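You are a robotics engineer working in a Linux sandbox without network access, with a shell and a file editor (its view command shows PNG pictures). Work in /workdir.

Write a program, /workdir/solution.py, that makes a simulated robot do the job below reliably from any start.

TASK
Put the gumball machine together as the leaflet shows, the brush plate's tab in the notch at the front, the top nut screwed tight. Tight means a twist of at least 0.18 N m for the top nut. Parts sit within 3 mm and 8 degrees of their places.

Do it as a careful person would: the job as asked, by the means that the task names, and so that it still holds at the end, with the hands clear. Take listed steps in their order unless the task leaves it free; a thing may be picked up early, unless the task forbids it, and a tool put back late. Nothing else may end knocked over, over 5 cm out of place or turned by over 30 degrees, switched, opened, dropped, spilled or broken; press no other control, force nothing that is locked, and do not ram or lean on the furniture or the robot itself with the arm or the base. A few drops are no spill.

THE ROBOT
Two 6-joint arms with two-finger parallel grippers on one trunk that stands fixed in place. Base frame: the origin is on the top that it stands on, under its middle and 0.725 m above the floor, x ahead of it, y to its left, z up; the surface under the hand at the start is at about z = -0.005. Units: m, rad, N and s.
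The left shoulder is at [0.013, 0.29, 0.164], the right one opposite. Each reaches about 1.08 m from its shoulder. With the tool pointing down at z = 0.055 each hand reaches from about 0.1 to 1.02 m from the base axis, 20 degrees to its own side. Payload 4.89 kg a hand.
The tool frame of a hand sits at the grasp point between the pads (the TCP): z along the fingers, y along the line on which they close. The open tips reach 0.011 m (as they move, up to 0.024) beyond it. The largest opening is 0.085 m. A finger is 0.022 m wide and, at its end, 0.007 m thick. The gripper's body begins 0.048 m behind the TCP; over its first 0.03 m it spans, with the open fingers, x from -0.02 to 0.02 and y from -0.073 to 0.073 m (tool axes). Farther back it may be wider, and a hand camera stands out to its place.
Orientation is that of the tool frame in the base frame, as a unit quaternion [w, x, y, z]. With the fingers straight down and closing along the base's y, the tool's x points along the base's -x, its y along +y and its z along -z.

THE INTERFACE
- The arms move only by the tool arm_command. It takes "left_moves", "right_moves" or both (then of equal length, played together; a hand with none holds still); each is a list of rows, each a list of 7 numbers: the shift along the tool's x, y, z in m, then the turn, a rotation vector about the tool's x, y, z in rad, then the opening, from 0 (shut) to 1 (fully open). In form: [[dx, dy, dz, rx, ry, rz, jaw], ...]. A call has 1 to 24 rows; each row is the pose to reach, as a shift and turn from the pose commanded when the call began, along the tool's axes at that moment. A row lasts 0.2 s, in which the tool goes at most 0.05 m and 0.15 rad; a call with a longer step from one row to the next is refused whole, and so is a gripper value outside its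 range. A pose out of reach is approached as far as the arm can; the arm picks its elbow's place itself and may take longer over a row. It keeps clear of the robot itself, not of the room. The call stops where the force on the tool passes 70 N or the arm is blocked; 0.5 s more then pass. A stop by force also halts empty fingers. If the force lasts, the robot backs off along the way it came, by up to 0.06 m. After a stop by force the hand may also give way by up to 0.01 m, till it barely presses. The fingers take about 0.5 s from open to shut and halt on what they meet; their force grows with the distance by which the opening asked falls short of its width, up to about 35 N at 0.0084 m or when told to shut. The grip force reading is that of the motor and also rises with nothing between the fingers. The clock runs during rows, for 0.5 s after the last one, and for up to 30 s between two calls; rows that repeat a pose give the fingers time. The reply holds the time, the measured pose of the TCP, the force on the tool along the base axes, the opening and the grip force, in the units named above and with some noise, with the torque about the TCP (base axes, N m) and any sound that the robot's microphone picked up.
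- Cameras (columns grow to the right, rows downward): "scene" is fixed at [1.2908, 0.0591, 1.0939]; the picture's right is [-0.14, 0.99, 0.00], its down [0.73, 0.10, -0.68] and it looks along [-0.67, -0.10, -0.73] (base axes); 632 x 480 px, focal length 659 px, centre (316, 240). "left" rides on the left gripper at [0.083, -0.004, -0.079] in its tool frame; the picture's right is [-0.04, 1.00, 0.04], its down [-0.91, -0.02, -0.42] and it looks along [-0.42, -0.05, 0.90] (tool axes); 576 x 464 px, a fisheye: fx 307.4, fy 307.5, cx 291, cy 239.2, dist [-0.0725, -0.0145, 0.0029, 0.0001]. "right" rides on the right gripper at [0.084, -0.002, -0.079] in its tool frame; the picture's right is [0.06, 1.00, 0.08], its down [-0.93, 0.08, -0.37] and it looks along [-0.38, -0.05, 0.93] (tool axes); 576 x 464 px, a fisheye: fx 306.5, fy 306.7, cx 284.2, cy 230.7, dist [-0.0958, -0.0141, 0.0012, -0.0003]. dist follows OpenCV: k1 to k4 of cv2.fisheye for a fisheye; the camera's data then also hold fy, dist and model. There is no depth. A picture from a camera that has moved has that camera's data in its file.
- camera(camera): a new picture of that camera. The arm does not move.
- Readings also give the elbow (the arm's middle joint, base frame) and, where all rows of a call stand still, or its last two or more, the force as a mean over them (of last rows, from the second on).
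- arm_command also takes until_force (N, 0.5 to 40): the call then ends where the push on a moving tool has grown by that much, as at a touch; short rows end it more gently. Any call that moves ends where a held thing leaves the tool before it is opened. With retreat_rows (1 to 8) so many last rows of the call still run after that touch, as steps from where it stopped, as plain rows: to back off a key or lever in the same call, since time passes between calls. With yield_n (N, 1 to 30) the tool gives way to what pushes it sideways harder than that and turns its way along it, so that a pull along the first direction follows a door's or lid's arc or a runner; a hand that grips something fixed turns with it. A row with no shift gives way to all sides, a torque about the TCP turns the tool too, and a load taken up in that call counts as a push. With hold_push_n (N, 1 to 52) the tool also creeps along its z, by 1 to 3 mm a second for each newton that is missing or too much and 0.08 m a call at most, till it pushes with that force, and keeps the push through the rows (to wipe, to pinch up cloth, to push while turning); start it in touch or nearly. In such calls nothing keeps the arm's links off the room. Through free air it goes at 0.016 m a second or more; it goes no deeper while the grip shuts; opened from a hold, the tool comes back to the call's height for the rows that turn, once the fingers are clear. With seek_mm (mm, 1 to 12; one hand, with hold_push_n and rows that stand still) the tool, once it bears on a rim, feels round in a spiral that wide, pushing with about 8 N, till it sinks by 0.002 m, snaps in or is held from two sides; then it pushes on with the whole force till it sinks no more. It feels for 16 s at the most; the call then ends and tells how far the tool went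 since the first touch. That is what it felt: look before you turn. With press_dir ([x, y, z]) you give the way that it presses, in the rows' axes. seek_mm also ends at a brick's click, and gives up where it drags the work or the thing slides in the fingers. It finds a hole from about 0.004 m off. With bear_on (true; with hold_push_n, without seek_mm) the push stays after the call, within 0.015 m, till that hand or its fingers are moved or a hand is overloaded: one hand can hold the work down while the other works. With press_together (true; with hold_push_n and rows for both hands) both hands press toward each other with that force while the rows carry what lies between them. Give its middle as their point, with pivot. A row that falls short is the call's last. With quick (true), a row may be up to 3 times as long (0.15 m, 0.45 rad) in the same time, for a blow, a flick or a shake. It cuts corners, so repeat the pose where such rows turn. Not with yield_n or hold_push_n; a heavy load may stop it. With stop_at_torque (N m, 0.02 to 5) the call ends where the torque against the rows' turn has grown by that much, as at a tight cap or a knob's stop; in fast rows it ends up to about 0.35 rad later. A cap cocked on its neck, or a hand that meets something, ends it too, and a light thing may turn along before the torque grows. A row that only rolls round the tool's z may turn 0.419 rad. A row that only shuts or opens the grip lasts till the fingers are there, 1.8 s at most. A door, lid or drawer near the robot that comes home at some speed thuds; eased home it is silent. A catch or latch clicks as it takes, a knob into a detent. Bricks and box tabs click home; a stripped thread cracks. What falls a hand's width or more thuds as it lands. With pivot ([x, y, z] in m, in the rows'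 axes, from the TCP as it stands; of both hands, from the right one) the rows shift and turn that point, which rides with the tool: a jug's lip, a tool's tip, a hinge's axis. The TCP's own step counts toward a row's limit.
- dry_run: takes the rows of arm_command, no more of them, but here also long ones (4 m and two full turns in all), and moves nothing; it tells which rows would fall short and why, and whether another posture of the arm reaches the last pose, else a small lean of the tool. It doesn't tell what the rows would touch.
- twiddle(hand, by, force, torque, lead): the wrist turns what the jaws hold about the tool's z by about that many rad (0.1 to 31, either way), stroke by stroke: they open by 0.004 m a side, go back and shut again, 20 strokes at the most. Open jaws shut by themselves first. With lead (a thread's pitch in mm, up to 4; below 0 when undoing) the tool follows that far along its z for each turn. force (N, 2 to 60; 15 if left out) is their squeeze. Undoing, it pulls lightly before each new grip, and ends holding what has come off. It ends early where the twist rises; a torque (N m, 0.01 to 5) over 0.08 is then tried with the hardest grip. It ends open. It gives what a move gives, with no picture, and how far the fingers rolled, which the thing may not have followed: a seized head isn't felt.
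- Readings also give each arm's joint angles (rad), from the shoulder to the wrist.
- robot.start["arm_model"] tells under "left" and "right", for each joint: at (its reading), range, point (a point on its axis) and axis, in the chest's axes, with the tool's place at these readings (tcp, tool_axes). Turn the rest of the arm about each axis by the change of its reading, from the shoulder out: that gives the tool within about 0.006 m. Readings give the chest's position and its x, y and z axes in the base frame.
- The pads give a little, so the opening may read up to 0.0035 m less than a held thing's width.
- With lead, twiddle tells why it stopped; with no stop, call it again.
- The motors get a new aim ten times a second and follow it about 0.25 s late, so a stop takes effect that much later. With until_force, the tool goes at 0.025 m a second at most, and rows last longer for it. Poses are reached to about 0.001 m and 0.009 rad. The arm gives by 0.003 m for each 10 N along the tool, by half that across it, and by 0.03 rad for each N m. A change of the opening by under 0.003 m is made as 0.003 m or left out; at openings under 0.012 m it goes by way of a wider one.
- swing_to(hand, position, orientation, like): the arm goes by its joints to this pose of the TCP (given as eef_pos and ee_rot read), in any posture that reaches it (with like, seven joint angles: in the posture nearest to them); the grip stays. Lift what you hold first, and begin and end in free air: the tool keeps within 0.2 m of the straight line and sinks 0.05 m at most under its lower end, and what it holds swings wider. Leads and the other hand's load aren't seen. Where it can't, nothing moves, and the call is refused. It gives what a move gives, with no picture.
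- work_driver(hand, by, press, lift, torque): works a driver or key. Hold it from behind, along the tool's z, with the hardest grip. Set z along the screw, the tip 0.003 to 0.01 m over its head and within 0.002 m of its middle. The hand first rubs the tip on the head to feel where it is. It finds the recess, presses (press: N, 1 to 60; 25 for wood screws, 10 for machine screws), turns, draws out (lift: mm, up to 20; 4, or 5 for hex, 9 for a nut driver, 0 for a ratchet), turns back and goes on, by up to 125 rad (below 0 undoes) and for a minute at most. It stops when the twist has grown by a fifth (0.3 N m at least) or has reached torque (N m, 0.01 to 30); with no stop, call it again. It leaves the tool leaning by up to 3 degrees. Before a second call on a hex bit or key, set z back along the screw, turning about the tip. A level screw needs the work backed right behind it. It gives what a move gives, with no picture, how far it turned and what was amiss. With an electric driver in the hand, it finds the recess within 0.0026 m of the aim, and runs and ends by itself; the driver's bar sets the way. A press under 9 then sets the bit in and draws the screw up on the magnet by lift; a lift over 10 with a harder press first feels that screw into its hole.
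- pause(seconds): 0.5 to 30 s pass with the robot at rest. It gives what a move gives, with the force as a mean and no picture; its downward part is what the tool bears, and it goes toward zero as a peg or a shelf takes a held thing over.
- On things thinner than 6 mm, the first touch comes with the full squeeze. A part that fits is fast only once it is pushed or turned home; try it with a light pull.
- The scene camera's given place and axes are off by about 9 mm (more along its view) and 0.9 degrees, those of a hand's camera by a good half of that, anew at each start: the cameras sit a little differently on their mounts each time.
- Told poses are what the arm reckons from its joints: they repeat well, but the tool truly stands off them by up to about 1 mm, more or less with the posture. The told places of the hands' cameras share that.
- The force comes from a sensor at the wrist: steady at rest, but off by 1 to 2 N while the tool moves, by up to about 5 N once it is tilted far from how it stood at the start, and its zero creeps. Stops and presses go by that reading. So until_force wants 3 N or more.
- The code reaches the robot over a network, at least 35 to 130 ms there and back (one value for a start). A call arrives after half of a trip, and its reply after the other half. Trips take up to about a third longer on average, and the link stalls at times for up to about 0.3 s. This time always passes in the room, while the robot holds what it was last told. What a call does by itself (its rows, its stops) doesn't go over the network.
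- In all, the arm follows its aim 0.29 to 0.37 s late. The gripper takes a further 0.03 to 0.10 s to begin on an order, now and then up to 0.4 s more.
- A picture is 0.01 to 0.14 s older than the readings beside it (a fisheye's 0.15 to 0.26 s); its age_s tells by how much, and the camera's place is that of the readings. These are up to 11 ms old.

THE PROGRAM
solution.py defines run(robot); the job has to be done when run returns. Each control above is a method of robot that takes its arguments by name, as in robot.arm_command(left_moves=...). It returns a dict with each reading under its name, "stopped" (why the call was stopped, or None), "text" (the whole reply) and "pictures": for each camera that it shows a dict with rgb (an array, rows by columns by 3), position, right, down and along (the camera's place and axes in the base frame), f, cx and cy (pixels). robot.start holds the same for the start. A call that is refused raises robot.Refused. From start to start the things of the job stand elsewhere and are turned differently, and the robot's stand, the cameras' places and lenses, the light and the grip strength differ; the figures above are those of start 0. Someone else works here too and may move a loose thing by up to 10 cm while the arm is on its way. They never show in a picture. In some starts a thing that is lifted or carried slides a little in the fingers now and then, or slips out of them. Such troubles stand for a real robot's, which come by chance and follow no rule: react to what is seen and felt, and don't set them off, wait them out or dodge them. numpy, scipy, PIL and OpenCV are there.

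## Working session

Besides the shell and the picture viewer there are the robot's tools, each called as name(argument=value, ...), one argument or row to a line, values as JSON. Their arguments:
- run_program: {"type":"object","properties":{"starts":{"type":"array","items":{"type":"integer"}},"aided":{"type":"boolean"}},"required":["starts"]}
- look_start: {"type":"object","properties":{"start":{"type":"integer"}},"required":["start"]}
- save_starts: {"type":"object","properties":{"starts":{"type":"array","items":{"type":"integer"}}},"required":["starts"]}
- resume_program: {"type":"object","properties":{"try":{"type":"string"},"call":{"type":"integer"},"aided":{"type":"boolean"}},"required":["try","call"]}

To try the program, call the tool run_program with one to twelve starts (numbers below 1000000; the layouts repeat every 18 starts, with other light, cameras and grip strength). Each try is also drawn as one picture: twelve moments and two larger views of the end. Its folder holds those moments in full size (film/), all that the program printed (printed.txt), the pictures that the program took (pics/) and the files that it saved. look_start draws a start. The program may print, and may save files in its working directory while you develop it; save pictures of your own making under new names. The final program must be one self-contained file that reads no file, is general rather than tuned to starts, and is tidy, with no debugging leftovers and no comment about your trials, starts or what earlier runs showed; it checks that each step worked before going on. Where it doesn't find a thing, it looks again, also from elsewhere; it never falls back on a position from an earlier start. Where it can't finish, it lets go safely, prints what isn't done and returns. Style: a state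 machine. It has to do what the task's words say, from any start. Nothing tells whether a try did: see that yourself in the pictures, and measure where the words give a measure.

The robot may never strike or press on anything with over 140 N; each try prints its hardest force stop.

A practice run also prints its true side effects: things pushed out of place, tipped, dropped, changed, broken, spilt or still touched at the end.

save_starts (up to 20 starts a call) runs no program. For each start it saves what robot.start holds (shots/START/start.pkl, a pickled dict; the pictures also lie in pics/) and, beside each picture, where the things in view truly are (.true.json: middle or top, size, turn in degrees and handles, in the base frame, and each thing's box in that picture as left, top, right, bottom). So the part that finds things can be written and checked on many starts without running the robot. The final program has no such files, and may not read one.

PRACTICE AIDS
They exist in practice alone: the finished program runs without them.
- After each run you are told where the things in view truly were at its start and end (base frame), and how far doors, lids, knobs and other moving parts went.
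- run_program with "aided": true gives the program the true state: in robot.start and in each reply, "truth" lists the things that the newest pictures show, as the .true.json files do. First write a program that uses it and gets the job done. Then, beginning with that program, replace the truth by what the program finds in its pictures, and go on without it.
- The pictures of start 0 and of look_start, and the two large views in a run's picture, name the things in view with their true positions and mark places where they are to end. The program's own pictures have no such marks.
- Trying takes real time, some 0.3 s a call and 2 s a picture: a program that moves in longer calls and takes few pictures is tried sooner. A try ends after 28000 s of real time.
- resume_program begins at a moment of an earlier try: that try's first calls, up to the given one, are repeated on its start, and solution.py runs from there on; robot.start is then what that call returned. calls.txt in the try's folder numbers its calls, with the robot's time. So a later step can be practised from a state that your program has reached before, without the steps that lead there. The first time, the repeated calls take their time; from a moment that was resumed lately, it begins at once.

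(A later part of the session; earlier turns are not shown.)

```bash
cd /workdir && cat src/e_parts.py src/f_find.py
```

```text
# ---------------------------------------------------------------------------------------------
# The parts' outlines, and their fit to pictures
#
# Sizes here are in mm, for a machine of scale 1; the true scale is found at each start. A part's
# frame lies on its axis at its foot, with z up and x toward the front (notch, tab).
# ---------------------------------------------------------------------------------------------

def circle(radius, squareness=2):
    """A contour round the axis; a radius below zero makes it that of a hole."""
    ring = heading(np.sign(radius) * np.linspace(0, 2 * np.pi, int(np.clip(abs(radius) * 2.5, 25, 73))))[:, :2]
    return abs(radius) * ring / np.linalg.norm(ring, squareness, axis=1, keepdims=True)


def polyline(*corners, step=3):
    legs = [np.linspace(first, last, int(length(np.subtract(last, first)) / step) + 2)[:-1]
            for first, last in zip(corners, corners[1:])]
    return np.concatenate(legs + [corners[-1:]])


def arc(radius, first, last):
    return radius * heading(np.linspace(first, last, int((last - first) / 4) + 2) * DEG)[:, :2]


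def at_height(contour, height):
    return np.column_stack([contour, np.full(len(contour), height)])


@dataclass
class Rim:
    """A level edge, by its contour with the material on the left."""
    contour: np.ndarray
    height: float
    shade: tuple

    def edges(self, eye):
        corners = MM * at_height(self.contour, self.height)
        along = unit(np.diff(corners, axis=0))
        return Edges((corners[1:] + corners[:-1]) / 2, along, np.cross(along, UP), self.shade)

    def support(self, normals):
        """Where planes with these normals touch the rim, if it is round."""
        radius = length(self.contour[0]) * np.sign(self.contour[1, 1])
        return MM * (radius * unit(normals * [1, 1, 0]) + self.height * UP)


@dataclass
class Lip(Rim):
    """The rim at the upper (end 1) or lower (end -1) end of a glass tube, where it borders on less glass."""
    end: int

    def edges(self, eye):
        edges = super().edges(eye)
        sight = eye - edges.points
        return edges[self.end * sight[:, 2] * np.sum(sight * edges.outward, -1) < 0]


@dataclass
class Shaft:
    """The two flanks of a cylinder on the axis."""
    radius: float
    bottom: float
    top: float
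    shade: tuple

    def edges(self, eye):
        count = int((self.top - self.bottom) * length(unit(eye - self.top * MM * UP)[:2]) / 2)
        spread = np.arccos(min(self.radius * MM / (length(eye[:2]) + 1e-9), 1))
        return joined([straight_edge(MM * (self.radius * side + self.bottom * UP),
                                     MM * (self.radius * side + self.top * UP), side, self.shade, count)
                       for side in heading(azimuth(eye) + np.array([-spread, spread]))])


@dataclass
class Hull:
    """The silhouette of a convex body, by its corners."""
    corners: np.ndarray
    shade: tuple
    step: float = 5

    def edges(self, eye):
        corners = MM * self.corners
        axes = np.linalg.svd((corners.mean(0) - eye)[None])[2]
        rays = (corners - eye) @ axes.T
        order = cv2.convexHull(np.float32(rays[:, 1:] / rays[:, :1]), returnPoints=False)[:, 0]
        sides = corners[np.roll(order, -1)] - corners[order]
        ends = np.cumsum(length(sides))
        way = np.arange(0, ends[-1], self.step * MM)
        side = np.searchsorted(ends, way)
        along = unit(sides[side])
        points = (corners[order] + sides)[side] - (ends[side] - way)[:, None] * along
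        outward = np.cross(along, unit(points - eye))
        return Edges(points, along, outward * np.sign(outward @ (eye - corners.mean(0)))[:, None], self.shade)


@dataclass
class Ball:
    """A sphere on the axis, of which only a belt is there."""
    radius: float
    middle: float
    belt: float
    shade: tuple

    def edges(self, eye):
        centre, radius = self.middle * MM * UP, self.radius * MM
        toward, share = unit(eye - centre), min(radius / length(eye - centre), 1)
        ring = heading(all_round(120))[:, :2] @ np.linalg.svd(toward[None])[2][1:]
        outward = share * toward + np.sqrt(1 - share ** 2) * ring
        edges = Edges(centre + radius * outward, np.cross(toward, ring), outward, self.shade)
        return edges[np.abs(outward[:, 2]) * self.radius < self.belt / 2]

    def support(self, normals):
        return MM * (self.middle * UP + self.radius * normals)


@dataclass(eq=False)
class Part:
    """A part's looks.

    mark is the round feature by which it is found; column (radius, top) hides the features behind it;
    it looks the same every period degrees (0: it is round); opaque lists prisms that can't be seen
    through; details are features that show only from close by. With a lying height, that of its middle,
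    these are the looks of a part that has fallen on its side.
    """
    name: str
    radius: float
    height: float
    features: list
    mark: object
    column: tuple = (0, 0)
    period: int = 0
    opaque: list = ()
    details: list = ()
    lying: float = 0.0

    @property
    def middle_height(self):
        return self.lying or self.height / 2

    def edges(self, eye):
        close = length(eye - self.height * MM * UP) < 0.21
        edges = joined([feature.edges(eye) for feature in [*self.features, *self.details * int(close)]])
        (radius, top), sight = np.array(self.column) * MM, eye - edges.points
        nearest = -np.sum(edges.points[:, :2] * sight[:, :2], -1) / (length(sight[:, :2]) ** 2 + 1e-12)
        share = np.minimum(nearest, (top - edges.points[:, 2]) / np.maximum(sight[:, 2], 1e-6))
        behind = (share > 0) & (length((edges.points + share[:, None] * sight)[:, :2]) < radius)
        return edges[~behind | (length(edges.points[:, :2]) < radius + 0.5 * MM)]


def marked(name, radius, height, features, **more):
    return Part(name, radius, height, features, features[0], **more)


WHEEL = marked("candy wheel", 41.3, 27.2, [
    Rim(circle(41.3), 11.3, WHITE), Rim(circle(-3.3), 27.2, BRIGHT),
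    *(Rim(circle(-10.6) + 26.3 * out[:2], 11.3, WHITE) for out in heading(all_round(3)))], period=120,
    opaque=[(circle(43)[::3], 0, 12)])
PLATE = Part("brush plate", 45.3, 16.9, [
    Rim(circle(-8.25), 16.9, BRIGHT), Rim(circle(12), 16.9, ANY),
    Rim(arc(41.2, -73, -8), 1.8, ANY), Rim(arc(41.2, 8, 73), 1.8, ANY),
    Rim(polyline((41.5, -4.5), (45.2, -4.5), (45.2, 4.5), (41.5, 4.5), step=1.5), 1.8, ANY),
    Rim(polyline((10.6, 39.8), (-2.5, 13.5), step=2), 1.8, ANY),
    Rim(polyline((-2.5, -13.5), (10.6, -39.8), step=2), 1.8, ANY)],
    Rim(circle(41.2), 1.8, NOT_GREEN), column=(12.2, 16.9), period=360,
    opaque=[(np.concatenate([arc(47, -78, 78)[::3], circle(14)[::3]]), 0, 4), (circle(13.5), 0, 17)])
SLEEVE = marked("rod sleeve", 14.3, 80, [
    Rim(circle(14.3), 3.4, YELLOW), Shaft(7.15, 15, 80, YELLOW), Rim(circle(7.15), 80, YELLOW),
    Rim(circle(-3.15), 80, BRIGHT)], column=(7.5, 80), opaque=[(circle(16), 0, 4), (circle(8.5), 0, 80)])
GASKET = marked("gasket", 54.4, 7.4, [Rim(circle(54.4), 6.6, BLUE), Rim(circle(-46.2), 6.6, BLUE)],
                opaque=[(np.concatenate([circle(56)[at:at + 7:3], circle(45)[at:at + 7:3]]), 0, 7.4)
                        for at in range(0, 72, 6)])
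GLOBE = Part("globe", 67, 115, [Ball(63.9, 57.6, 84, DARK_LINE)], Ball(66.7, 57.6, 84, SHADOW),
             details=[Rim(circle(-46.5), 115, NOT_GREEN), Rim(circle(49.8), 115, NOT_GREEN),
                      Rim(circle(47.5), 6.5, DARK_LINE)])
LYING_GLOBE = Part("globe", 76, 115, GLOBE.features + [Lip(circle(49.5), 57.6 + 57.1 * end, GLASS, end) for end in (1, -1)],
                   Ball(66.7, 66.7, 84, SHADOW), period=180, lying=66.7)
LID = marked("lid", 52.7, 31, [Rim(circle(52.7), 9, RED), Rim(circle(-3.2), 31, BRIGHT)],
             opaque=[(circle(54.5)[::3], 4, 10)])
NUT = Part("top nut", 12, 23.6, [Rim(circle(11.05), 23.5, ANY)], Rim(circle(11.05), 23.5, NOT_GREEN),
           opaque=[(circle(13), 0, 24)])
BODY = np.concatenate([at_height(circle(65.6, 3.8), 1), at_height(circle(65.6, 3.8), 8),
                       at_height(circle(58.3, 4.1), 68.3)])
BASE = Part("base", 82, 227, [Rim(circle(43.95), 93.3, PALE_LINE), Shaft(2.8, 150, 227, ANY),
                              Rim(circle(2.45), 226.5, ANY), Hull(BODY, RED)], Rim(circle(42.3), 93.3, RED), period=90)


def may_move(shifts=(), turns=(), growth=0.0):
    """The freedom of a fit, from vectors along which the thing may shift and about which it may turn."""
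    return np.array([(*shift, 0, 0, 0, 0) for shift in shifts] + [(0, 0, 0, *turn, 0) for turn in turns]
                    + [(0, 0, 0, 0, 0, 0, growth)])


def on_the_level(part, rise=0.0, growth=0.0):
    """The freedom of a part that stands on something level."""
    return may_move(np.diag([0.01, 0.01, rise]), 0.2 * np.diag(np.bool_([part.lying, part.lying, part.period])), growth)


@dataclass
class Thing:
    """A part somewhere. seen tells how many of its outlines were in sight, agreement their share on edges."""
    part: Part
    pose: np.ndarray
    scale: float
    seen: float = 0.0
    agreement: float = 0.0

    @property
    def position(self):
        return self.pose[:3, 3]

    @property
    def sized(self):
        return self.pose @ np.diag([self.scale] * 3 + [1])

    @property
    def middle(self):
        return self.point(self.part.height / 2)

    def point(self, height):
        return apply(self.sized, height * MM * UP)

    def balls(self):
        """Balls (x, y, z, radius) that cover it."""
        radius, half = self.part.radius, self.part.height / 2
        size = max(min(radius, half), 15)
        centres = (half * UP + max(radius - size, 0) * heading(all_round(8))
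                   + max(half - size, 0) * np.outer(np.linspace(-1, 1, 8), UP))
        return at_height(apply(self.sized, MM * centres), 1.2 * size * self.scale * MM)

    def post(self):
        """An upright cylinder (x, y, radius, top) that covers it."""
        x, y, z = self.middle
        return x, y, self.part.radius * self.scale * MM, z + self.part.middle_height * self.scale * MM

    def solids(self):
        """Corners of convex bodies that cover what can't be seen through."""
        return [apply(self.sized, MM * np.concatenate([at_height(contour, height) for height in heights]))
                for contour, *heights in self.part.opaque]

    def outline(self, view):
        """The edges that a view can show of it, with their pixels and normals, and their share of all."""
        edges = self.part.edges(apply(inverse(self.pose), view.eye) / self.scale)
        pixels, normals = edges.seen(view, self.sized)
        clear = sample(view.clear, pixels, cv2.INTER_NEAREST) > 0
        return edges[clear], pixels[clear], normals[clear], clear.mean()

    def promise(self, views, reach):
        """How much of an edge its outline finds when it is shifted within reach."""
        total = 0.0
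        for view in views:
            edges, pixels, normals, share = self.outline(view)
            if share > 0.3:
                pixels += best_shift(view, pixels, normals, edges.shades, self.in_pixels(view, reach))
                total += np.sqrt(np.clip(edge_strength(view, pixels, normals, edges.shades), 0, 40)).mean()
        return total

    def in_pixels(self, view, size):
        return np.ceil(size * view.lens.focal[0] / length(view.eye - self.middle))

    def judged(self, views):
        """The thing with its agreement: edges count where they lie on the outline and run along it."""
        seen = agreed = 0.0
        for view in views:
            edges, pixels, normals, share = self.outline(view)
            if share > 0.3:
                found, strength = nearest_edges(view, pixels, normals, edges.shades, 1.5)
                across = np.abs(edge_strength(view, found, normals @ QUARTER_TURN, edges.shades))
                seen += share
                agreed += share * np.mean(np.clip((strength - 1.5 * across - 1) / 3, 0, 1))
        return replace(self, seen=seen, agreement=agreed / (seen + 1e-9))

    def fitted(self, views, freedom, reach, pivot=None):
        """The thing moved onto the edges that the views show within reach of its outline.

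        Each row of freedom is a way in which it may move, and about how far: a shift (3 numbers),
        a turn about the pivot (3) and a growth (1).
        """
        pivot = frame(self.middle if pivot is None else pivot)
        freedom = freedom[length(freedom) > 0]
        free = unit(freedom)

        def moved(values):
            change = values @ free
            return replace(self, pose=pivot @ small_pose(change) @ inverse(pivot) @ self.pose,
                           scale=self.scale + change[6])

        def misses(values):
            sized = moved(values).sized
            return np.concatenate([np.sum((view.pixels(apply(sized, points)) - found) * normals, -1)
                                   for view, points, found, normals in matches] + [[]])

        values = np.zeros(len(free))
        for leap, step, tolerance in ((reach, 3, 2.0), (0, 3, 1.0), (0, 2, 0.6), (0, 2, 0.4)):
            thing, matches = moved(values), []
            for view in views:
                edges, pixels, normals, share = thing.outline(view)
                if share > 0.3:
                    if leap:
                        pixels += best_shift(view, pixels, normals, edges.shades, thing.in_pixels(view, leap))
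                    found, strength = nearest_edges(view, pixels, normals, edges.shades, step)
                    matches.append((view, *(array[strength > 2] for array in (edges.points, found, normals))))
            values = least_squares(misses, values, length(freedom), tolerance, 2)
        return moved(values).judged(views)


# ---------------------------------------------------------------------------------------------
# The search for things on the table
# ---------------------------------------------------------------------------------------------

MAP_CORNER, MAP_CELL, MAP_SHAPE = np.array([-0.3, -1.2]), 0.003, (500, 800)


def votes(view, part, scale, table):
    """A map of the table: each edge in the view votes for the place where the part's mark would touch it."""
    image = view.smooth @ np.float32(part.mark.shade[:3])
    slopes = [np.int16(cv2.Sobel(image, -1, *order)) for order in ((1, 0), (0, 1))]
    rows, columns = np.nonzero(cv2.Canny(*slopes, 10, 16, L2gradient=True) * view.clear)
    pixels, outward = np.column_stack([columns, rows]), -unit(np.dstack(slopes)[rows, columns])
    rays = view.rays(pixels)
    normals = unit(np.cross(view.rays(pixels + outward @ QUARTER_TURN), rays))
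    starts = view.eye - scale * part.mark.support(normals)
    distances = (table - starts[:, 2]) / np.minimum(rays[:, 2], -0.01)
    cells = (starts[:, :2] + distances[:, None] * rays[:, :2] - MAP_CORNER) / MAP_CELL
    on_table = sample(view.table, pixels + 4 * outward, cv2.INTER_NEAREST) > 0
    weights = distances * np.where(on_table | (part is BASE), 1, 0.15)
    return np.histogram2d(*cells.T, MAP_SHAPE, [(-0.5, size - 0.5) for size in MAP_SHAPE], weights=weights)[0]


def likely_places(views, part, scale, table):
    """Places where the part may stand, the likeliest first."""
    tally = np.float32(sum(votes(view, part, scale, table) for view in views))
    width = 1 + part.radius / 70
    tally = cv2.GaussianBlur(tally, (0, 0), width) - cv2.GaussianBlur(tally, (0, 0), 4 * width)
    peaks = np.argwhere((tally == cv2.dilate(tally, np.ones((9, 9)))) & (tally > 0.1 * tally.max()))
    return at_height(MAP_CORNER + MAP_CELL * peaks[np.argsort(-tally[tuple(peaks.T)])], table)


def share_of(views, points, mask):
    """The share of the points, over all views that have them in sight, at which a view's mask is set."""
    hits = sights = 0
    for view in views:
        pixels = view.pixels(points)
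        clear = sample(view.clear, pixels, cv2.INTER_NEAREST) > 0
        hits, sights = hits + np.sum(sample(mask(view), pixels, cv2.INTER_NEAREST)[clear] > 0), sights + clear.sum()
    return hits / max(sights, 1)


def resting(part, place, yaw, scale):
    """The part as it stands or lies at a place on the table."""
    tipped = frame(scale * MM * np.array([-part.height / 2, 0, part.lying]), rotation((0, np.pi / 2, 0)))
    return Thing(part, upright(place, yaw) @ (tipped if part.lying else frame()), scale)


def merit(thing, views):
    """How sure it is that the thing is there: its edges agree, and bare table lies round it."""
    place = thing.middle - thing.part.middle_height * thing.scale * MM * UP

    def share(radius, height, mask):
        return share_of(views, place + at_height(circle(radius), height) * thing.scale * MM, mask)

    bare = share(thing.part.radius + 10, 0, lambda view: view.table)
    coloured = thing.part is not LID or share(35, 14, lambda view: view.red) > 0.4
    return coloured * thing.agreement * min(1, 0.3 + 1.6 * bare) * min(1, thing.seen + 0.3)


def nearest_views(views, thing):
    return sorted((view for view in views if thing.outline(view)[3] > 0.5),
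                  key=lambda view: length(view.eye - thing.position))[:5]


def search(views, part, scale, table, allowed, loose=False):
    """The part on the table, at a place that is allowed, or None. With loose, scale and table are guesses."""
    freedom = on_the_level(part, 0.005 * loose, 0.05 * loose)
    best, least = None, 0.45 if part.lying else 0.5
    for place in list(filter(allowed, likely_places(views, part, scale, table)))[:10]:
        things = [resting(part, place, yaw * DEG, scale) for yaw in np.arange(0, part.period or 1, 6)]
        nearest = nearest_views(views, things[0])
        if len(nearest) > 1 or (nearest and length(nearest[0].eye - place) < 0.45):
            thing = max(things, key=lambda thing: thing.promise(nearest[:3], 0.003)).fitted(nearest, freedom, 0.005)
            if merit(thing, nearest) > least:
                best, least = thing, merit(thing, nearest)
    return best


@dataclass
class Leaflet:
    """A sheet that leans over a foot sheet: x, y, the azimuth that it faces, and its width."""
    x: float
    y: float
    facing: float
    width: float
    table: float = -0.005

    FRONT = np.array([0.229, 0, 0])                             # in widths; both sheets begin here
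    SHEETS = np.array([(-0.364, 0, 0.632), (-0.458, 0, 0)])

    def placed(self, points):
        return apply(upright((self.x, self.y, self.table), self.facing), self.width * np.array(points))

    def corners(self, margin=0.0):
        """The corners of both sheets (2 x 4 x 3, in widths), grown by a margin."""
        grown = margin / self.width
        return np.array([[self.FRONT + far * sheet + (2 * far - 1) * grown * unit(sheet) + (0, side * (0.5 + grown), 0)
                          for far, side in ((0, -1), (0, 1), (1, 1), (1, -1))] for sheet in self.SHEETS])

    def border(self, margin):
        corners = self.corners(margin)
        return np.linspace(corners, np.roll(corners, 1, 1), 9, axis=1)[:, 1:-1].reshape(2, -1, 3)

    def planes(self):
        slopes = np.array([0, 30, 60, 90, 120, 145, 171.5])[:, None] * DEG
        normals = np.concatenate([np.cos(slopes) * heading(self.facing) + np.sin(slopes) * UP,
                                  heading(self.facing + np.array([-1, 1]) * np.pi / 2)])
        return np.column_stack([normals, np.max(self.placed(self.corners()) @ normals.T, (0, 1))])

    def contrast(self, views, margin):
        """How much more like paper the views look just inside of its outline than just outside."""
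        inside, outside = (self.placed(self.border(side * margin)).reshape(-1, 3) for side in (-1, 1))
        eyes = np.array([view.eye for view in views])[:, None]
        rays, free = outside - eyes, True
        for corners in self.placed(self.corners()):
            sides = np.cross(corners - eyes, np.roll(corners, 1, 0) - eyes) @ rays.transpose(0, 2, 1)
            free = free & (np.abs(np.sign(sides).sum(1)) < 4)
        total, count = 0, 20
        for view, chosen in zip(views, free):
            pixels = view.pixels([inside[chosen], outside[chosen]])
            clear = sample(view.clear, pixels, cv2.INTER_NEAREST).all(0)
            total, count = total + np.sum((1, -1) @ sample(view.paper, pixels)[:, clear]), count + clear.sum()
        return total / count


def find_leaflets(views):
    cell = 0.02
    grid = MAP_CORNER - 0.2 + cell * np.moveaxis(np.indices((85, 140)), 0, -1)
    layers = []
    for height in np.arange(-0.04, 0.33, cell):
        pixels = [view.pixels(np.insert(grid, 2, height, -1)) for view in views]
        clear = np.array([sample(view.clear, at, cv2.INTER_NEAREST) for view, at in zip(views, pixels)])
        paper = np.array([sample(view.paper, at) for view, at in zip(views, pixels)])
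        layers.append((np.sum(clear * paper, 0) / (clear.sum(0) + 0.5)) ** 2)
    templates = [Leaflet(0, 0, facing, 0.42) for facing in all_round(48)]
    scores = np.array([sum(-side * np.roll(layers[z + 2], (-x, -y), (0, 1)) for side in (-1, 1)
                           for x, y, z in np.rint(leaflet.placed(leaflet.border(0.035 * side)[0]) / cell).astype(int))
                       for leaflet in templates])
    peaks = np.argwhere(scores == ndimage.maximum_filter(scores, 7, mode="wrap"))
    fits = []
    for turn, row, column in peaks[np.argsort(-scores[tuple(peaks.T)])[:10]]:
        values = np.array([*grid[row, column], templates[turn].facing, 0.42])
        for margin in (0.025, 0.01):
            fit = optimize.minimize(
                lambda values: -Leaflet(*values).contrast(views, margin), values, method="Nelder-Mead",
                options=dict(initial_simplex=values + margin * np.eye(5, 4, -1) * [1, 1, 4, 1], maxfev=70))
            values = fit.x
        leaflet = Leaflet(*values)
        face = leaflet.placed([leaflet.border(-margin)[0] for margin in np.linspace(0.02, 0.12, 8)])
        fits.append((-fit.fun * min(1, share_of(views, face, lambda view: view.ink) / 0.1), leaflet))
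    leaflets = []
    for score, leaflet in sorted(fits, key=lambda fit: -fit[0]):
        if score > 0.3 and all(np.hypot(leaflet.x - other.x, leaflet.y - other.y) > 0.3 for other in leaflets):
            leaflets.append(replace(leaflet, width=leaflet.width - 0.007))      # white sheets bloom
    return leaflets
```

```bash
cd /workdir && cat src/g_bench.py
```

```text
# ---------------------------------------------------------------------------------------------
# The bench: what stands where, and how the arms get about
# ---------------------------------------------------------------------------------------------

PARTS = (WHEEL, PLATE, SLEEVE, GASKET, GLOBE, LID, NUT)
HIGH_WRIST, HOVER, LOW = 0.66, 0.1, 0.04


class Bench:
    """things holds the base and the parts that lie on the table; built lists those on the machine."""

    def __init__(self, robot):
        self.link = Link(robot)
        self.hands = [Hand(self.link, side) for side in ("left", "right")]
        self.scale, self.table = 1.06, -0.005
        self.things, self.built, self.leaflets, self.overview = {}, [], [], []

    def other(self, hand):
        return self.hands[hand is self.hands[0]]

    def view(self, hand, picture):
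        balls = np.concatenate([hand.balls()[:2 + len(ARM_BALLS)], self.other(hand).balls(), MAST_BALLS])
        fingers = [apply(hand.pose(), corners) for corners in finger_solids(hand.read("width"))]
        return View(picture, hand.lens, balls, fingers)

    def look(self, hand):
        return self.view(hand, self.link.call("camera", camera=hand.side)["pictures"][hand.side])

    # Moving

    def space(self, hand, close_to=(), other=True):
        """The room for a hand that is to come close to some parts; without other, that arm can make way."""
        posts = [(*thing.post(), part in close_to) for part, thing in self.things.items() if part is not BASE]
        if BASE in self.things:
            base = self.things[BASE]
            posts += [(*base.position[:2], radius * self.scale * MM, base.point(height)[2], BASE in close_to)
                      for radius, height in [(80, 70), (48, 98), (8, 236)] + [(67, 200)] * (GLOBE in self.built)]
        return Space(hand.arm, hand.shape(), hand.load_shape(), self.table, posts,
                     [leaflet.planes() for leaflet in self.leaflets], self.other(hand).balls()[:None if other else 3])

    def travel(self, hand, stance, close_to=()):
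        path = self.space(hand, close_to).path(hand.stance(), stance)
        if path is None:
            raise Trouble(f"no free way for the {hand.side} arm")
        hand.follow(path)

    def carry(self, hand, goal, keep_off):
        """Take the load to a tool pose: low over the table where there is room, and up only that far from it."""
        ends = hand.stance(), hand.arm.stance_of(goal)
        first, last = (np.array([*apply(hand.arm.pose(end), hand.load.position), end[SWING] + end[TURN], end[LEAN]])
                       for end in ends)
        keep_off = min(keep_off, length((first - last)[:2]))
        passable = self.space(hand, other=False).checker(*ends, 0.015)
        for height, aside, share, lean in itertools.product(
                (LOW, 0.07, 0.11, 0.16), (0, 0.6, -0.6, 1.2, -1.2), (1, 0.5, 0), (90 * DEG, 49 * DEG)):
            beside = (last[:3] + keep_off * heading(azimuth(first - last) + aside))[:2]
            level, yaw, lean = self.table + height, first[3] + share * (last - first)[3], min(lean, last[4])
            route = np.array([first, (*first[:2], level, first[3], lean), (*beside, level, yaw, lean),
                              (*beside, last[2], yaw, lean), last])
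            route = route[[True, *(np.abs(np.diff(route[:-1], axis=0)).max(1) > 0.02), True]]
            stances = hand.stances_for(np.concatenate([np.linspace(*leg, 30) for leg in itertools.pairwise(route)]))
            if passable(stances):
                self.make_way(hand, stances[::-15][::-1])
                if self.space(hand).checker(*ends, 0.015)(stances):
                    return hand.follow(route, hand.stances_for)
        self.make_way(hand, ends[1:])
        self.travel(hand, ends[1])

    def make_way(self, hand, stances):
        """Put the other arm where it leaves this hand room for these stances and the ways between them."""
        idle = self.other(hand)
        route = np.concatenate([np.linspace(*leg, 6) for leg in itertools.pairwise([hand.stance(), *stances])])
        centres, radii = hand.arm.balls(route, hand.shape())
        parked = np.array([idle.stance()] + [(swing, reach, HIGH_WRIST, idle.stance()[TURN], 0)
                                             for swing in np.arange(-2.6, 2.61, 0.13) for reach in (0.2, 0.4)])
        idle_centres, idle_radii = idle.arm.balls(parked, idle.shape())
        room = np.min(ball_gaps(idle_centres, centres.reshape(-1, 3), np.tile(radii, len(route))) - idle_radii, 1)
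        space = self.space(idle)
        turning = np.linspace(parked * [0, 1, 1, 1, 1] + parked[0] * [1, 0, 0, 0, 0], parked, 12)[2:]
        free = self.space(idle, other=False).clearance(turning).min(0) > 0.02
        worth = np.minimum(room, 0.12) - 0.03 * np.abs(parked[:, SWING] - parked[0, SWING]) - 1.0 * ~free
        for best in np.argsort(-worth)[:3]:
            if worth[best] < min(room[0], 0.12) + 0.005:
                return
            path = space.path(parked[0], parked[best])
            if path:
                return idle.follow(path)

    def look_at(self, point, distance, hands=None, taken=()):
        """A view of a point from above, from as far as can be from the views that were taken."""
        options = []
        for hand in hands or self.hands:
            yaws, leans = (values.ravel() for values in np.meshgrid(all_round(24), np.array([0, 25, 45]) * DEG))
            axes = tool_axes(yaws, leans)
            eyes = point - distance * axes @ hand.mount[:3, 2]
            stances = hand.arm.stance(eyes - axes @ hand.mount[:3, 3], yaws, leans)
            room = self.space(hand, other=False).clearance(stances)
            worth = 4 * np.minimum(room, 0.04) - 0.06 * length((stances - hand.stance()) * STANCE_METRES)
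            worth += np.min([length(eyes - view.eye) for view in taken] or [0], 0)
            options += [(worth[at], hand, stances[at]) for at in np.flatnonzero(room > 0.012)]
        for _, hand, stance in sorted(options, key=lambda option: -option[0])[:12:3]:
            with contextlib.suppress(Trouble):
                self.make_way(hand, [stance])
                self.travel(hand, stance)
                return self.look(hand)
        raise Trouble("no place to look from")

    # Finding

    def look_round(self):
        """Raise both hands over all that may stand on the table, look about, and calibrate the cameras."""
        views = {hand: [self.view(hand, self.link.robot.start["pictures"][hand.side])] for hand in self.hands}
        for hand in self.hands:
            start, high = hand.stance(), hand.stance()
            high[HEIGHT] = HIGH_WRIST
            upward = np.linspace(start, high, 12)
            high[REACH] = np.clip(start[REACH], 0.3, 0.58) if start[REACH] > 0 else -0.22
            hand.follow([start, *upward[hand.arm.joints(upward)[1]][-1:], high])
        for hand, own in views.items():
            stance = hand.stance()
            sense = 1 if stance[TURN] > 0 else -1
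            for turn, lean in ((2.2, 40), (1.1, -5), (0, 45), (-1.1, -5), (-2.2, 40)):
                stance[[TURN, LEAN]] = sense * turn, lean * DEG
                with contextlib.suppress(Trouble):
                    self.travel(hand, stance)
                    own.append(self.look(hand))
            self.draw_in(hand)
            calibrate_aim(own)
            calibrate_place(own, hand.mount, hand.read("width"))
            for view in own:
                view.clear = view.unblocked()
            calibrate_colour(own)
        return sum(views.values(), [])

    def draw_in(self, hand):
        """Bring the hand upright and near its shoulder; an arm that reaches backward comes round to the front."""
        stance = hand.stance()
        backward = stance[REACH] < 0
        stance[[REACH, HEIGHT, LEAN]] = (-0.2, 0.74, 0) if backward else (0.35, HIGH_WRIST, 0)
        self.travel(hand, stance)
        if backward:
            stance[REACH] = 0.2
            hand.swing_to(stance)

    def may_lie(self, part, place):
        """A part of this machine lies near its base (other nuts lie farther off), and not in another thing."""
        apart = {other: length((thing.position - place)[:2]) for other, thing in self.things.items()
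                 if other is not part}
        return (apart.get(BASE, 0) < {NUT: 0.48, GLOBE: 1.2}.get(part, 0.65)
                and all(distance > other.radius * MM * (0.85 if other in (BASE, PLATE) else 1)
                        for other, distance in apart.items()))

    def on_machine(self, point):
        return length((point - self.things[BASE].position)[:2]) < 0.06

    def find(self, part, views, loose=False):
        """Search the views for a part on the table; whether it was found."""
        found = [search(views, looks, self.scale, self.table, lambda place: self.may_lie(part, place), loose)
                 for looks in [part] + [LYING_GLOBE] * (part is GLOBE)]
        if any(found):
            self.things[part] = max(filter(None, found), key=lambda thing: merit(thing, nearest_views(views, thing)))
        return any(found)

    def hunt(self, parts, views, middle):
        """Find these parts, looking from ever more places round the middle where they don't show."""
        spots = [middle + reach * out for reach, count in ((0, 1), (0.2, 5), (0.4, 9))
                 for out in heading(all_round(count))]

        def known(spot):
            points = spot + 0.07 * heading(all_round(12))
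            return sum(np.mean(sample(view.clear * (view.paper < 0.5), view.pixels(points), cv2.INTER_NEAREST))
                       / length(view.eye - spot) ** 2 for view in views)

        missing = [part for part in parts if not self.find(part, views)]
        while missing and spots:
            spots.sort(key=known)
            with contextlib.suppress(Trouble):
                views.append(self.look_at(spots.pop(0), 0.36 if {BASE, GLOBE}.isdisjoint(missing) else 0.46))
                missing = [part for part in missing if not self.find(part, views)]
        if missing:
            raise Trouble("not found: " + ", ".join(part.name for part in missing))

    def track_down(self, part, views, middle):
        """Find a part that has moved, and make sure of it in two new views."""
        for _ in range(3):
            self.hunt([part], views, middle)
            views = self.look_twice(self.things[part].middle, 0.3)
            if self.find(part, views):
                return
        raise Trouble(f"the {part.name} does not show clearly")

    def look_twice(self, point, distance):
        first = self.look_at(point, distance)
        return [first, self.look_at(point, distance, taken=[first])]

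    def check_base(self, height):
        """Make sure of the base's place; two views of the machine, aimed at that height."""
        views = self.look_twice(self.things[BASE].point(height), 0.29)
        base = self.things[BASE].fitted(views, on_the_level(BASE), 0.012)
        if base.agreement < (0.25 if GLOBE in self.built else 0.4):
            return self.measure_base()
        self.things[BASE] = base
        return views

    def survey(self):
        views = self.look_round()
        self.leaflets = find_leaflets(views)
        plain = [self.things[part] for part in (BASE, WHEEL, LID, GASKET) if self.find(part, views, loose=True)]
        if plain:
            self.scale, self.table = np.median([(thing.scale, thing.position[2]) for thing in plain], 0)
        self.find(GLOBE, views)
        self.hunt([BASE], views, np.array([0.45, 0, self.table]))
        self.overview = views + self.measure_base(views)
        self.leaflets = [replace(leaflet, table=self.table) for leaflet in self.leaflets]
        self.hunt([GLOBE, WHEEL, LID, GASKET, SLEEVE, PLATE, NUT], self.overview, self.things[BASE].position)

    def free_spots(self, part):
        """Places where the table is bare, those with much room and near the part first."""
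        base, here = self.things[BASE].position, np.append(self.things[part].middle[:2], self.table)
        spots = np.concatenate([centre + reach * heading(all_round(1 + int(100 * reach)))
                                for centre, reaches in ((base, (0.19, 0.24, 0.29, 0.35)), (here, (0, 0.06, 0.12)))
                                for reach in reaches])
        room = np.min([length(spots - thing.position) - other.radius * self.scale * MM
                       for other, thing in self.things.items() if other is not part], 0) - part.radius * MM
        worth = np.minimum(room, 0.1) - 0.25 * length(spots - here)
        patch = np.concatenate([(part.radius + 35) * MM * share * heading(all_round(10)) for share in (0.2, 0.6, 1)])
        return (spots[at] for at in np.argsort(-worth) if room[at] > 0.04 and all(
            share_of(self.overview, point[None], lambda view: view.table) > 0.6 for point in spots[at] + patch))

    def measure_base(self, far_views=()):
        """Take the base's size, height and front from close by; the views that were taken for it."""
        views = []
        while len(views) < 6:
            views.append(self.look_at(self.things[BASE].point(70), 0.34, taken=views))
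            base = self.things[BASE].fitted(views, on_the_level(BASE, 0.001, 0.005), 0.006)
            if base.judged(views[-1:]).agreement < 0.4:
                views = views[-1:]
                self.hunt([BASE], views, base.position)
                far_views = []
                continue
            sides = [replace(base, pose=base.pose @ upright((0, 0, 0), turn)) for turn in all_round(4)]
            chrome = [np.mean([0.5] + [1 - red for view in [*views, *far_views] for red in face_colours(side, view)])
                      for side in sides]
            if len(views) >= 3 and np.diff(np.sort(chrome))[-1] > 0.25:
                self.things[BASE] = sides[np.argmax(chrome)]
                self.scale, self.table = base.scale, base.position[2]
                return views
        raise Trouble("the front of the base was not made out")


def face_colours(base, view):
    """Which points on the base's front are red in a view: on the coin plate, none are."""
    points = at_height(polyline((62, -15), (62, 15)), 42) * MM
    facing = unit(apply(inverse(base.pose), view.eye) - points * base.scale)[:, 0] > 0.12
    pixels = view.pixels(apply(base.sized, points))
    return np.float32(sample(view.red, pixels, cv2.INTER_NEAREST))[
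        facing & (sample(view.clear, pixels, cv2.INTER_NEAREST) > 0)]
```

```bash
cd /workdir && cat src/h_grips.py
```

```text
# ---------------------------------------------------------------------------------------------
# How each part is held, and where it goes (mm at scale 1)
# ---------------------------------------------------------------------------------------------

@dataclass
class Step:
    part: Part
    holds: tuple        # each a lean of the hand (degrees) and how far the pads' lower corner passes the axis
    width: float        # of what the pads close on
    aside: float        # of the grip from the part's axis: rings are taken by their wall
    low: float          # height of the pads' lower corner on the part
    entry: float        # height on the machine at which the part's foot meets its guide
    stop: float         # height down to which the hand can bring it
    seat: float         # height at which it ends


FROM_ABOVE = (0, -11)
TABLE_HOLDS = ((15, -8), FROM_ABOVE, (27, -5), (36, -2), (48, 0))
RIGHTING_HOLDS = ((42, -1), (58, 5), (28, -5))
ROD_TOP, OVER_ROD, COLLAR_RADIUS, COLLAR_TOP, OVER_COLLAR = 227, 252, 45.1, 93.5, 107
STEPS = [
    Step(WHEEL, ((56, 6), (50, 0)), 14, 0, 12.3, ROD_TOP, 70.3, 70.3),
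    Step(PLATE, ((56, 5), (50, 0)), 24, 0, 5.5, ROD_TOP, 82, 82),
    Step(SLEEVE, ((31, -3), (45, 6)), 14.3, 0, 54, ROD_TOP, 98, 98),
    Step(GASKET, ((56, 2), (42, 0), (34, -2)), 8.2, 50.3, 2, COLLAR_TOP, 91, 70.5),
    Step(GLOBE, ((42, -1), FROM_ABOVE), 4, 48.3, 102.5, COLLAR_TOP, 77.7, 77.7),
    Step(LID, ((50, 4), (35, -1), FROM_ABOVE), 23.8, 0, 20, ROD_TOP, 186, 186),
    Step(NUT, (FROM_ABOVE,), 24, 0, 4, ROD_TOP, 222, 216.7)]


@dataclass
class Grip:
    """A way to carry a step's part.

    side tells on which side of a ring's axis the hand is; tip is how far the part leans where it is picked up.
    """
    hand: Hand
    step: Step
    hold: tuple
    side: int
    pick_yaw: float = 0.0
    place_yaw: float = 0.0
    tip: float = 0.0
    room: float = 0.0

    @property
    def lean(self):
        return self.hold[0] * DEG

    @property
    def way_out(self):
        return unit(0.7 * UP - tool_axes(self.pick_yaw, self.tip)[:, 2])

    def stance(self, foot, yaw, scale, tip=0.0):
        """The stances that hold the part with its foot there; foot, yaw and tip broadcast."""
        sense, step = -1 if self.lean < 0 else 1, self.step
        corner = (-sense * PAD_HALF_WIDTH, -self.side * step.aside * scale * MM, pad_tip(step.width * scale * MM))
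        place = foot + tool_axes(yaw, tip) @ (sense * self.hold[1] * MM, 0, -step.low * scale * MM)
        return self.hand.arm.stance(place - tool_axes(yaw, self.lean + tip) @ corner, yaw, self.lean + tip)

    def clearance(self, bench, close_to, stances):
        space = bench.space(self.hand, close_to, other=False)
        space.in_tool = self.hand.shape(self.step.width * MM + 0.014)
        return space.clearance(stances).min(0)


def room_at(bench, grip, foot, yaws):
    """For each yaw, the least clearance of a grip at a place of the part's foot and over it; and those stances."""
    close_to, above = [grip.step.part], foot + HOVER * UP
    if bench.on_machine(foot):
        close_to, above = close_to + [BASE], bench.things[BASE].point(OVER_ROD + 15)
    stances = grip.stance(np.array([foot, above])[:, None], yaws, bench.scale)
    return grip.clearance(bench, close_to, stances), stances


def best_grip(bench, step, source, spot=None, failed=()):
    """The best grip with which one hand takes the part from a pose to its seat, or to a spot on the table."""
    yaws, target, holds = all_round(48), spot, TABLE_HOLDS
    if spot is None:
        target, holds = shifted(bench.things[BASE].pose, step.stop * bench.scale * MM * UP), step.holds
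    turns = yaws
    if step.part.period:
        turns = yaw_of(target) - yaw_of(source) + np.arange(0, 360, step.part.period) * DEG
    best, best_worth = None, -np.inf
    for hand, hold, side in itertools.product(bench.hands, holds, (1, -1) if step.aside else (0,)):
        grip = Grip(hand, step, hold, side)
        pick_room, picks = room_at(bench, grip, source[:3, 3], yaws)
        place_room, places = room_at(bench, grip, target[:3, 3], yaws + turns[0])
        ends = (np.arange(48)[:, None] + np.rint((turns - turns[0]) / yaws[1]).astype(int)) % 48
        room = np.minimum(pick_room[:, None], place_room[ends])
        pick_turn, place_turn = picks[0, :, TURN, None], places[0, ends, TURN]
        worth = (np.minimum(room, 0.035) + 4 * np.minimum(room, 0.01) + 0.1 * np.minimum(place_room[ends], 0.06)
                 - (0.012 if spot is None else 0.001) * holds.index(hold)
                 - 0.001 * (np.abs(pick_turn - place_turn) + 0.5 * pick_turn ** 2 + place_turn ** 2)
                 - 0.03 * np.maximum(1 - hand.arm.joints(places[1])[0][ends, 2], 0) - 1.0 * (room < 0.001)
                 - 0.015 * sum(np.exp(-4 * wrap(yaws[:, None] - old.pick_yaw) ** 2)
                               + np.exp(-4 * wrap(yaws[:, None] + turns - old.place_yaw) ** 2)
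                               for old in failed if old.hand is hand))
        pick, turn = np.unravel_index(np.argmax(worth), worth.shape)
        if room[pick, turn] >= 0.001 and worth[pick, turn] > best_worth:
            best = replace(grip, pick_yaw=yaws[pick], place_yaw=yaws[pick] + turns[turn], room=room[pick, turn])
            best_worth = worth[pick, turn]
    return best


def plan_carry(bench, step, failed):
    """A grip unlike those that failed, and the spot where the part is first set down for a better grip (or None)."""
    source = bench.things[step.part].pose
    direct = best_grip(bench, step, source, failed=failed)
    plans = [(direct.room + 0.003, direct, None)] if direct else []
    if not direct or direct.room < 0.007:
        in_place = best_grip(bench, step, source, source)
        turns = {0: [0], 120: [0, 40, -40], 360: [0, 70, -70, 140, -140]}[step.part.period] if in_place else []
        for place, turn in itertools.product(itertools.islice(bench.free_spots(step.part), 24), turns):
            spot = upright(place, yaw_of(source) + turn * DEG)
            second = best_grip(bench, step, spot)
            first = second and second.room > 0.001 + 0.009 * bool(direct) and best_grip(bench, step, source, spot, failed)
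            if first:
                plans.append((min(first.room, second.room - 0.006), first, spot))
                if plans[-1][0] > min(0.01, in_place.room - 0.002):
                    break
    if not plans:
        raise Trouble(f"no hand can take the {step.part.name} to the machine")
    return max(plans, key=lambda plan: plan[0])[1:]


def plan_righting(bench, step, failed):
    """A grip on either neck of a globe that lies on its side, and a spot on which that grip can stand it up."""
    globe, half, plans = bench.things[GLOBE], GLOBE.middle_height * bench.scale * MM, []
    spots = np.array([*itertools.islice(bench.free_spots(GLOBE), 12), (*globe.middle[:2], bench.table)])
    for hand, (lean, past), sense, side, end in itertools.product(bench.hands, RIGHTING_HOLDS, *[(1, -1)] * 3):
        axis = end * globe.pose[:3, 2]
        yaw = azimuth(-sense * axis)
        grip = Grip(hand, step, (sense * lean, past), side, yaw, yaw, -sense * np.arccos(axis[2]))
        tips = grip.tip * np.array([1, 1, *np.linspace(1, 0, 7)])
        middles = globe.middle + np.array([HOVER * grip.way_out, 0 * UP] + [LOW * UP] * 7)
        turning = grip.stance(middles + half * tool_axes(yaw, tips)[..., 2], yaw, bench.scale, tips)
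        room = np.minimum(grip.clearance(bench, [GLOBE], turning),
                          grip.clearance(bench, [GLOBE], grip.stance(spots[None], yaw, bench.scale)))
        worth = (np.minimum(room, 0.02) - 0.0005 * np.arange(len(spots)) - 0.0003 * abs(lean - 42)
                 - 0.001 * np.abs(turning[:, TURN]).max()
                 - 0.01 * sum((old.hand, old.hold, old.side) == (hand, grip.hold, side) for old in failed))
        plans += [(worth[at], grip, upright(spots[at])) for at in np.flatnonzero(room > 0)]
    if not plans:
        raise Trouble("no hand can stand the globe up")
    return max(plans, key=lambda plan: plan[0])[1:]


def plan_press(bench):
    """A hand, and the stances that take its shut fingers half way round the collar, just above it."""
    base, lean, way = bench.things[BASE], -14 * DEG, np.linspace(-1, 1, 24)
    sides, plans = all_round(24)[:, None] + way * np.pi / 2, []
    for hand, skew in itertools.product(bench.hands, np.array([0, 20, 40]) * DEG):
        yaws, gaps = sides - skew * way, 0.0025 + 0.007 * np.abs(np.sin(skew * way))[:, None]
        tips = base.point(OVER_COLLAR) - (COLLAR_RADIUS * bench.scale * MM + gaps) * heading(sides)
        arcs = hand.arm.stance(tips - tool_axes(yaws, lean) @ (-PAD_HALF_WIDTH, 0, PAD_TIP), yaws, lean)
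        space = bench.space(hand, [BASE], other=False)
        space.in_tool = hand.shape(0)
        room = space.clearance([raised(arcs, rise) for rise in (-0.033, 0.16)]).min((0, 2))
        plans += [(min(room[at], 0.025) - 0.01 * skew - 0.004 * length((arc[0] - hand.stance()) * STANCE_METRES),
                   hand, arc) for at in np.flatnonzero(room > 0) for arc in (arcs[at], arcs[at, ::-1])]
    if not plans:
        raise Trouble("no room to press the gasket")
    return max(plans, key=lambda plan: plan[0])[1:]
```

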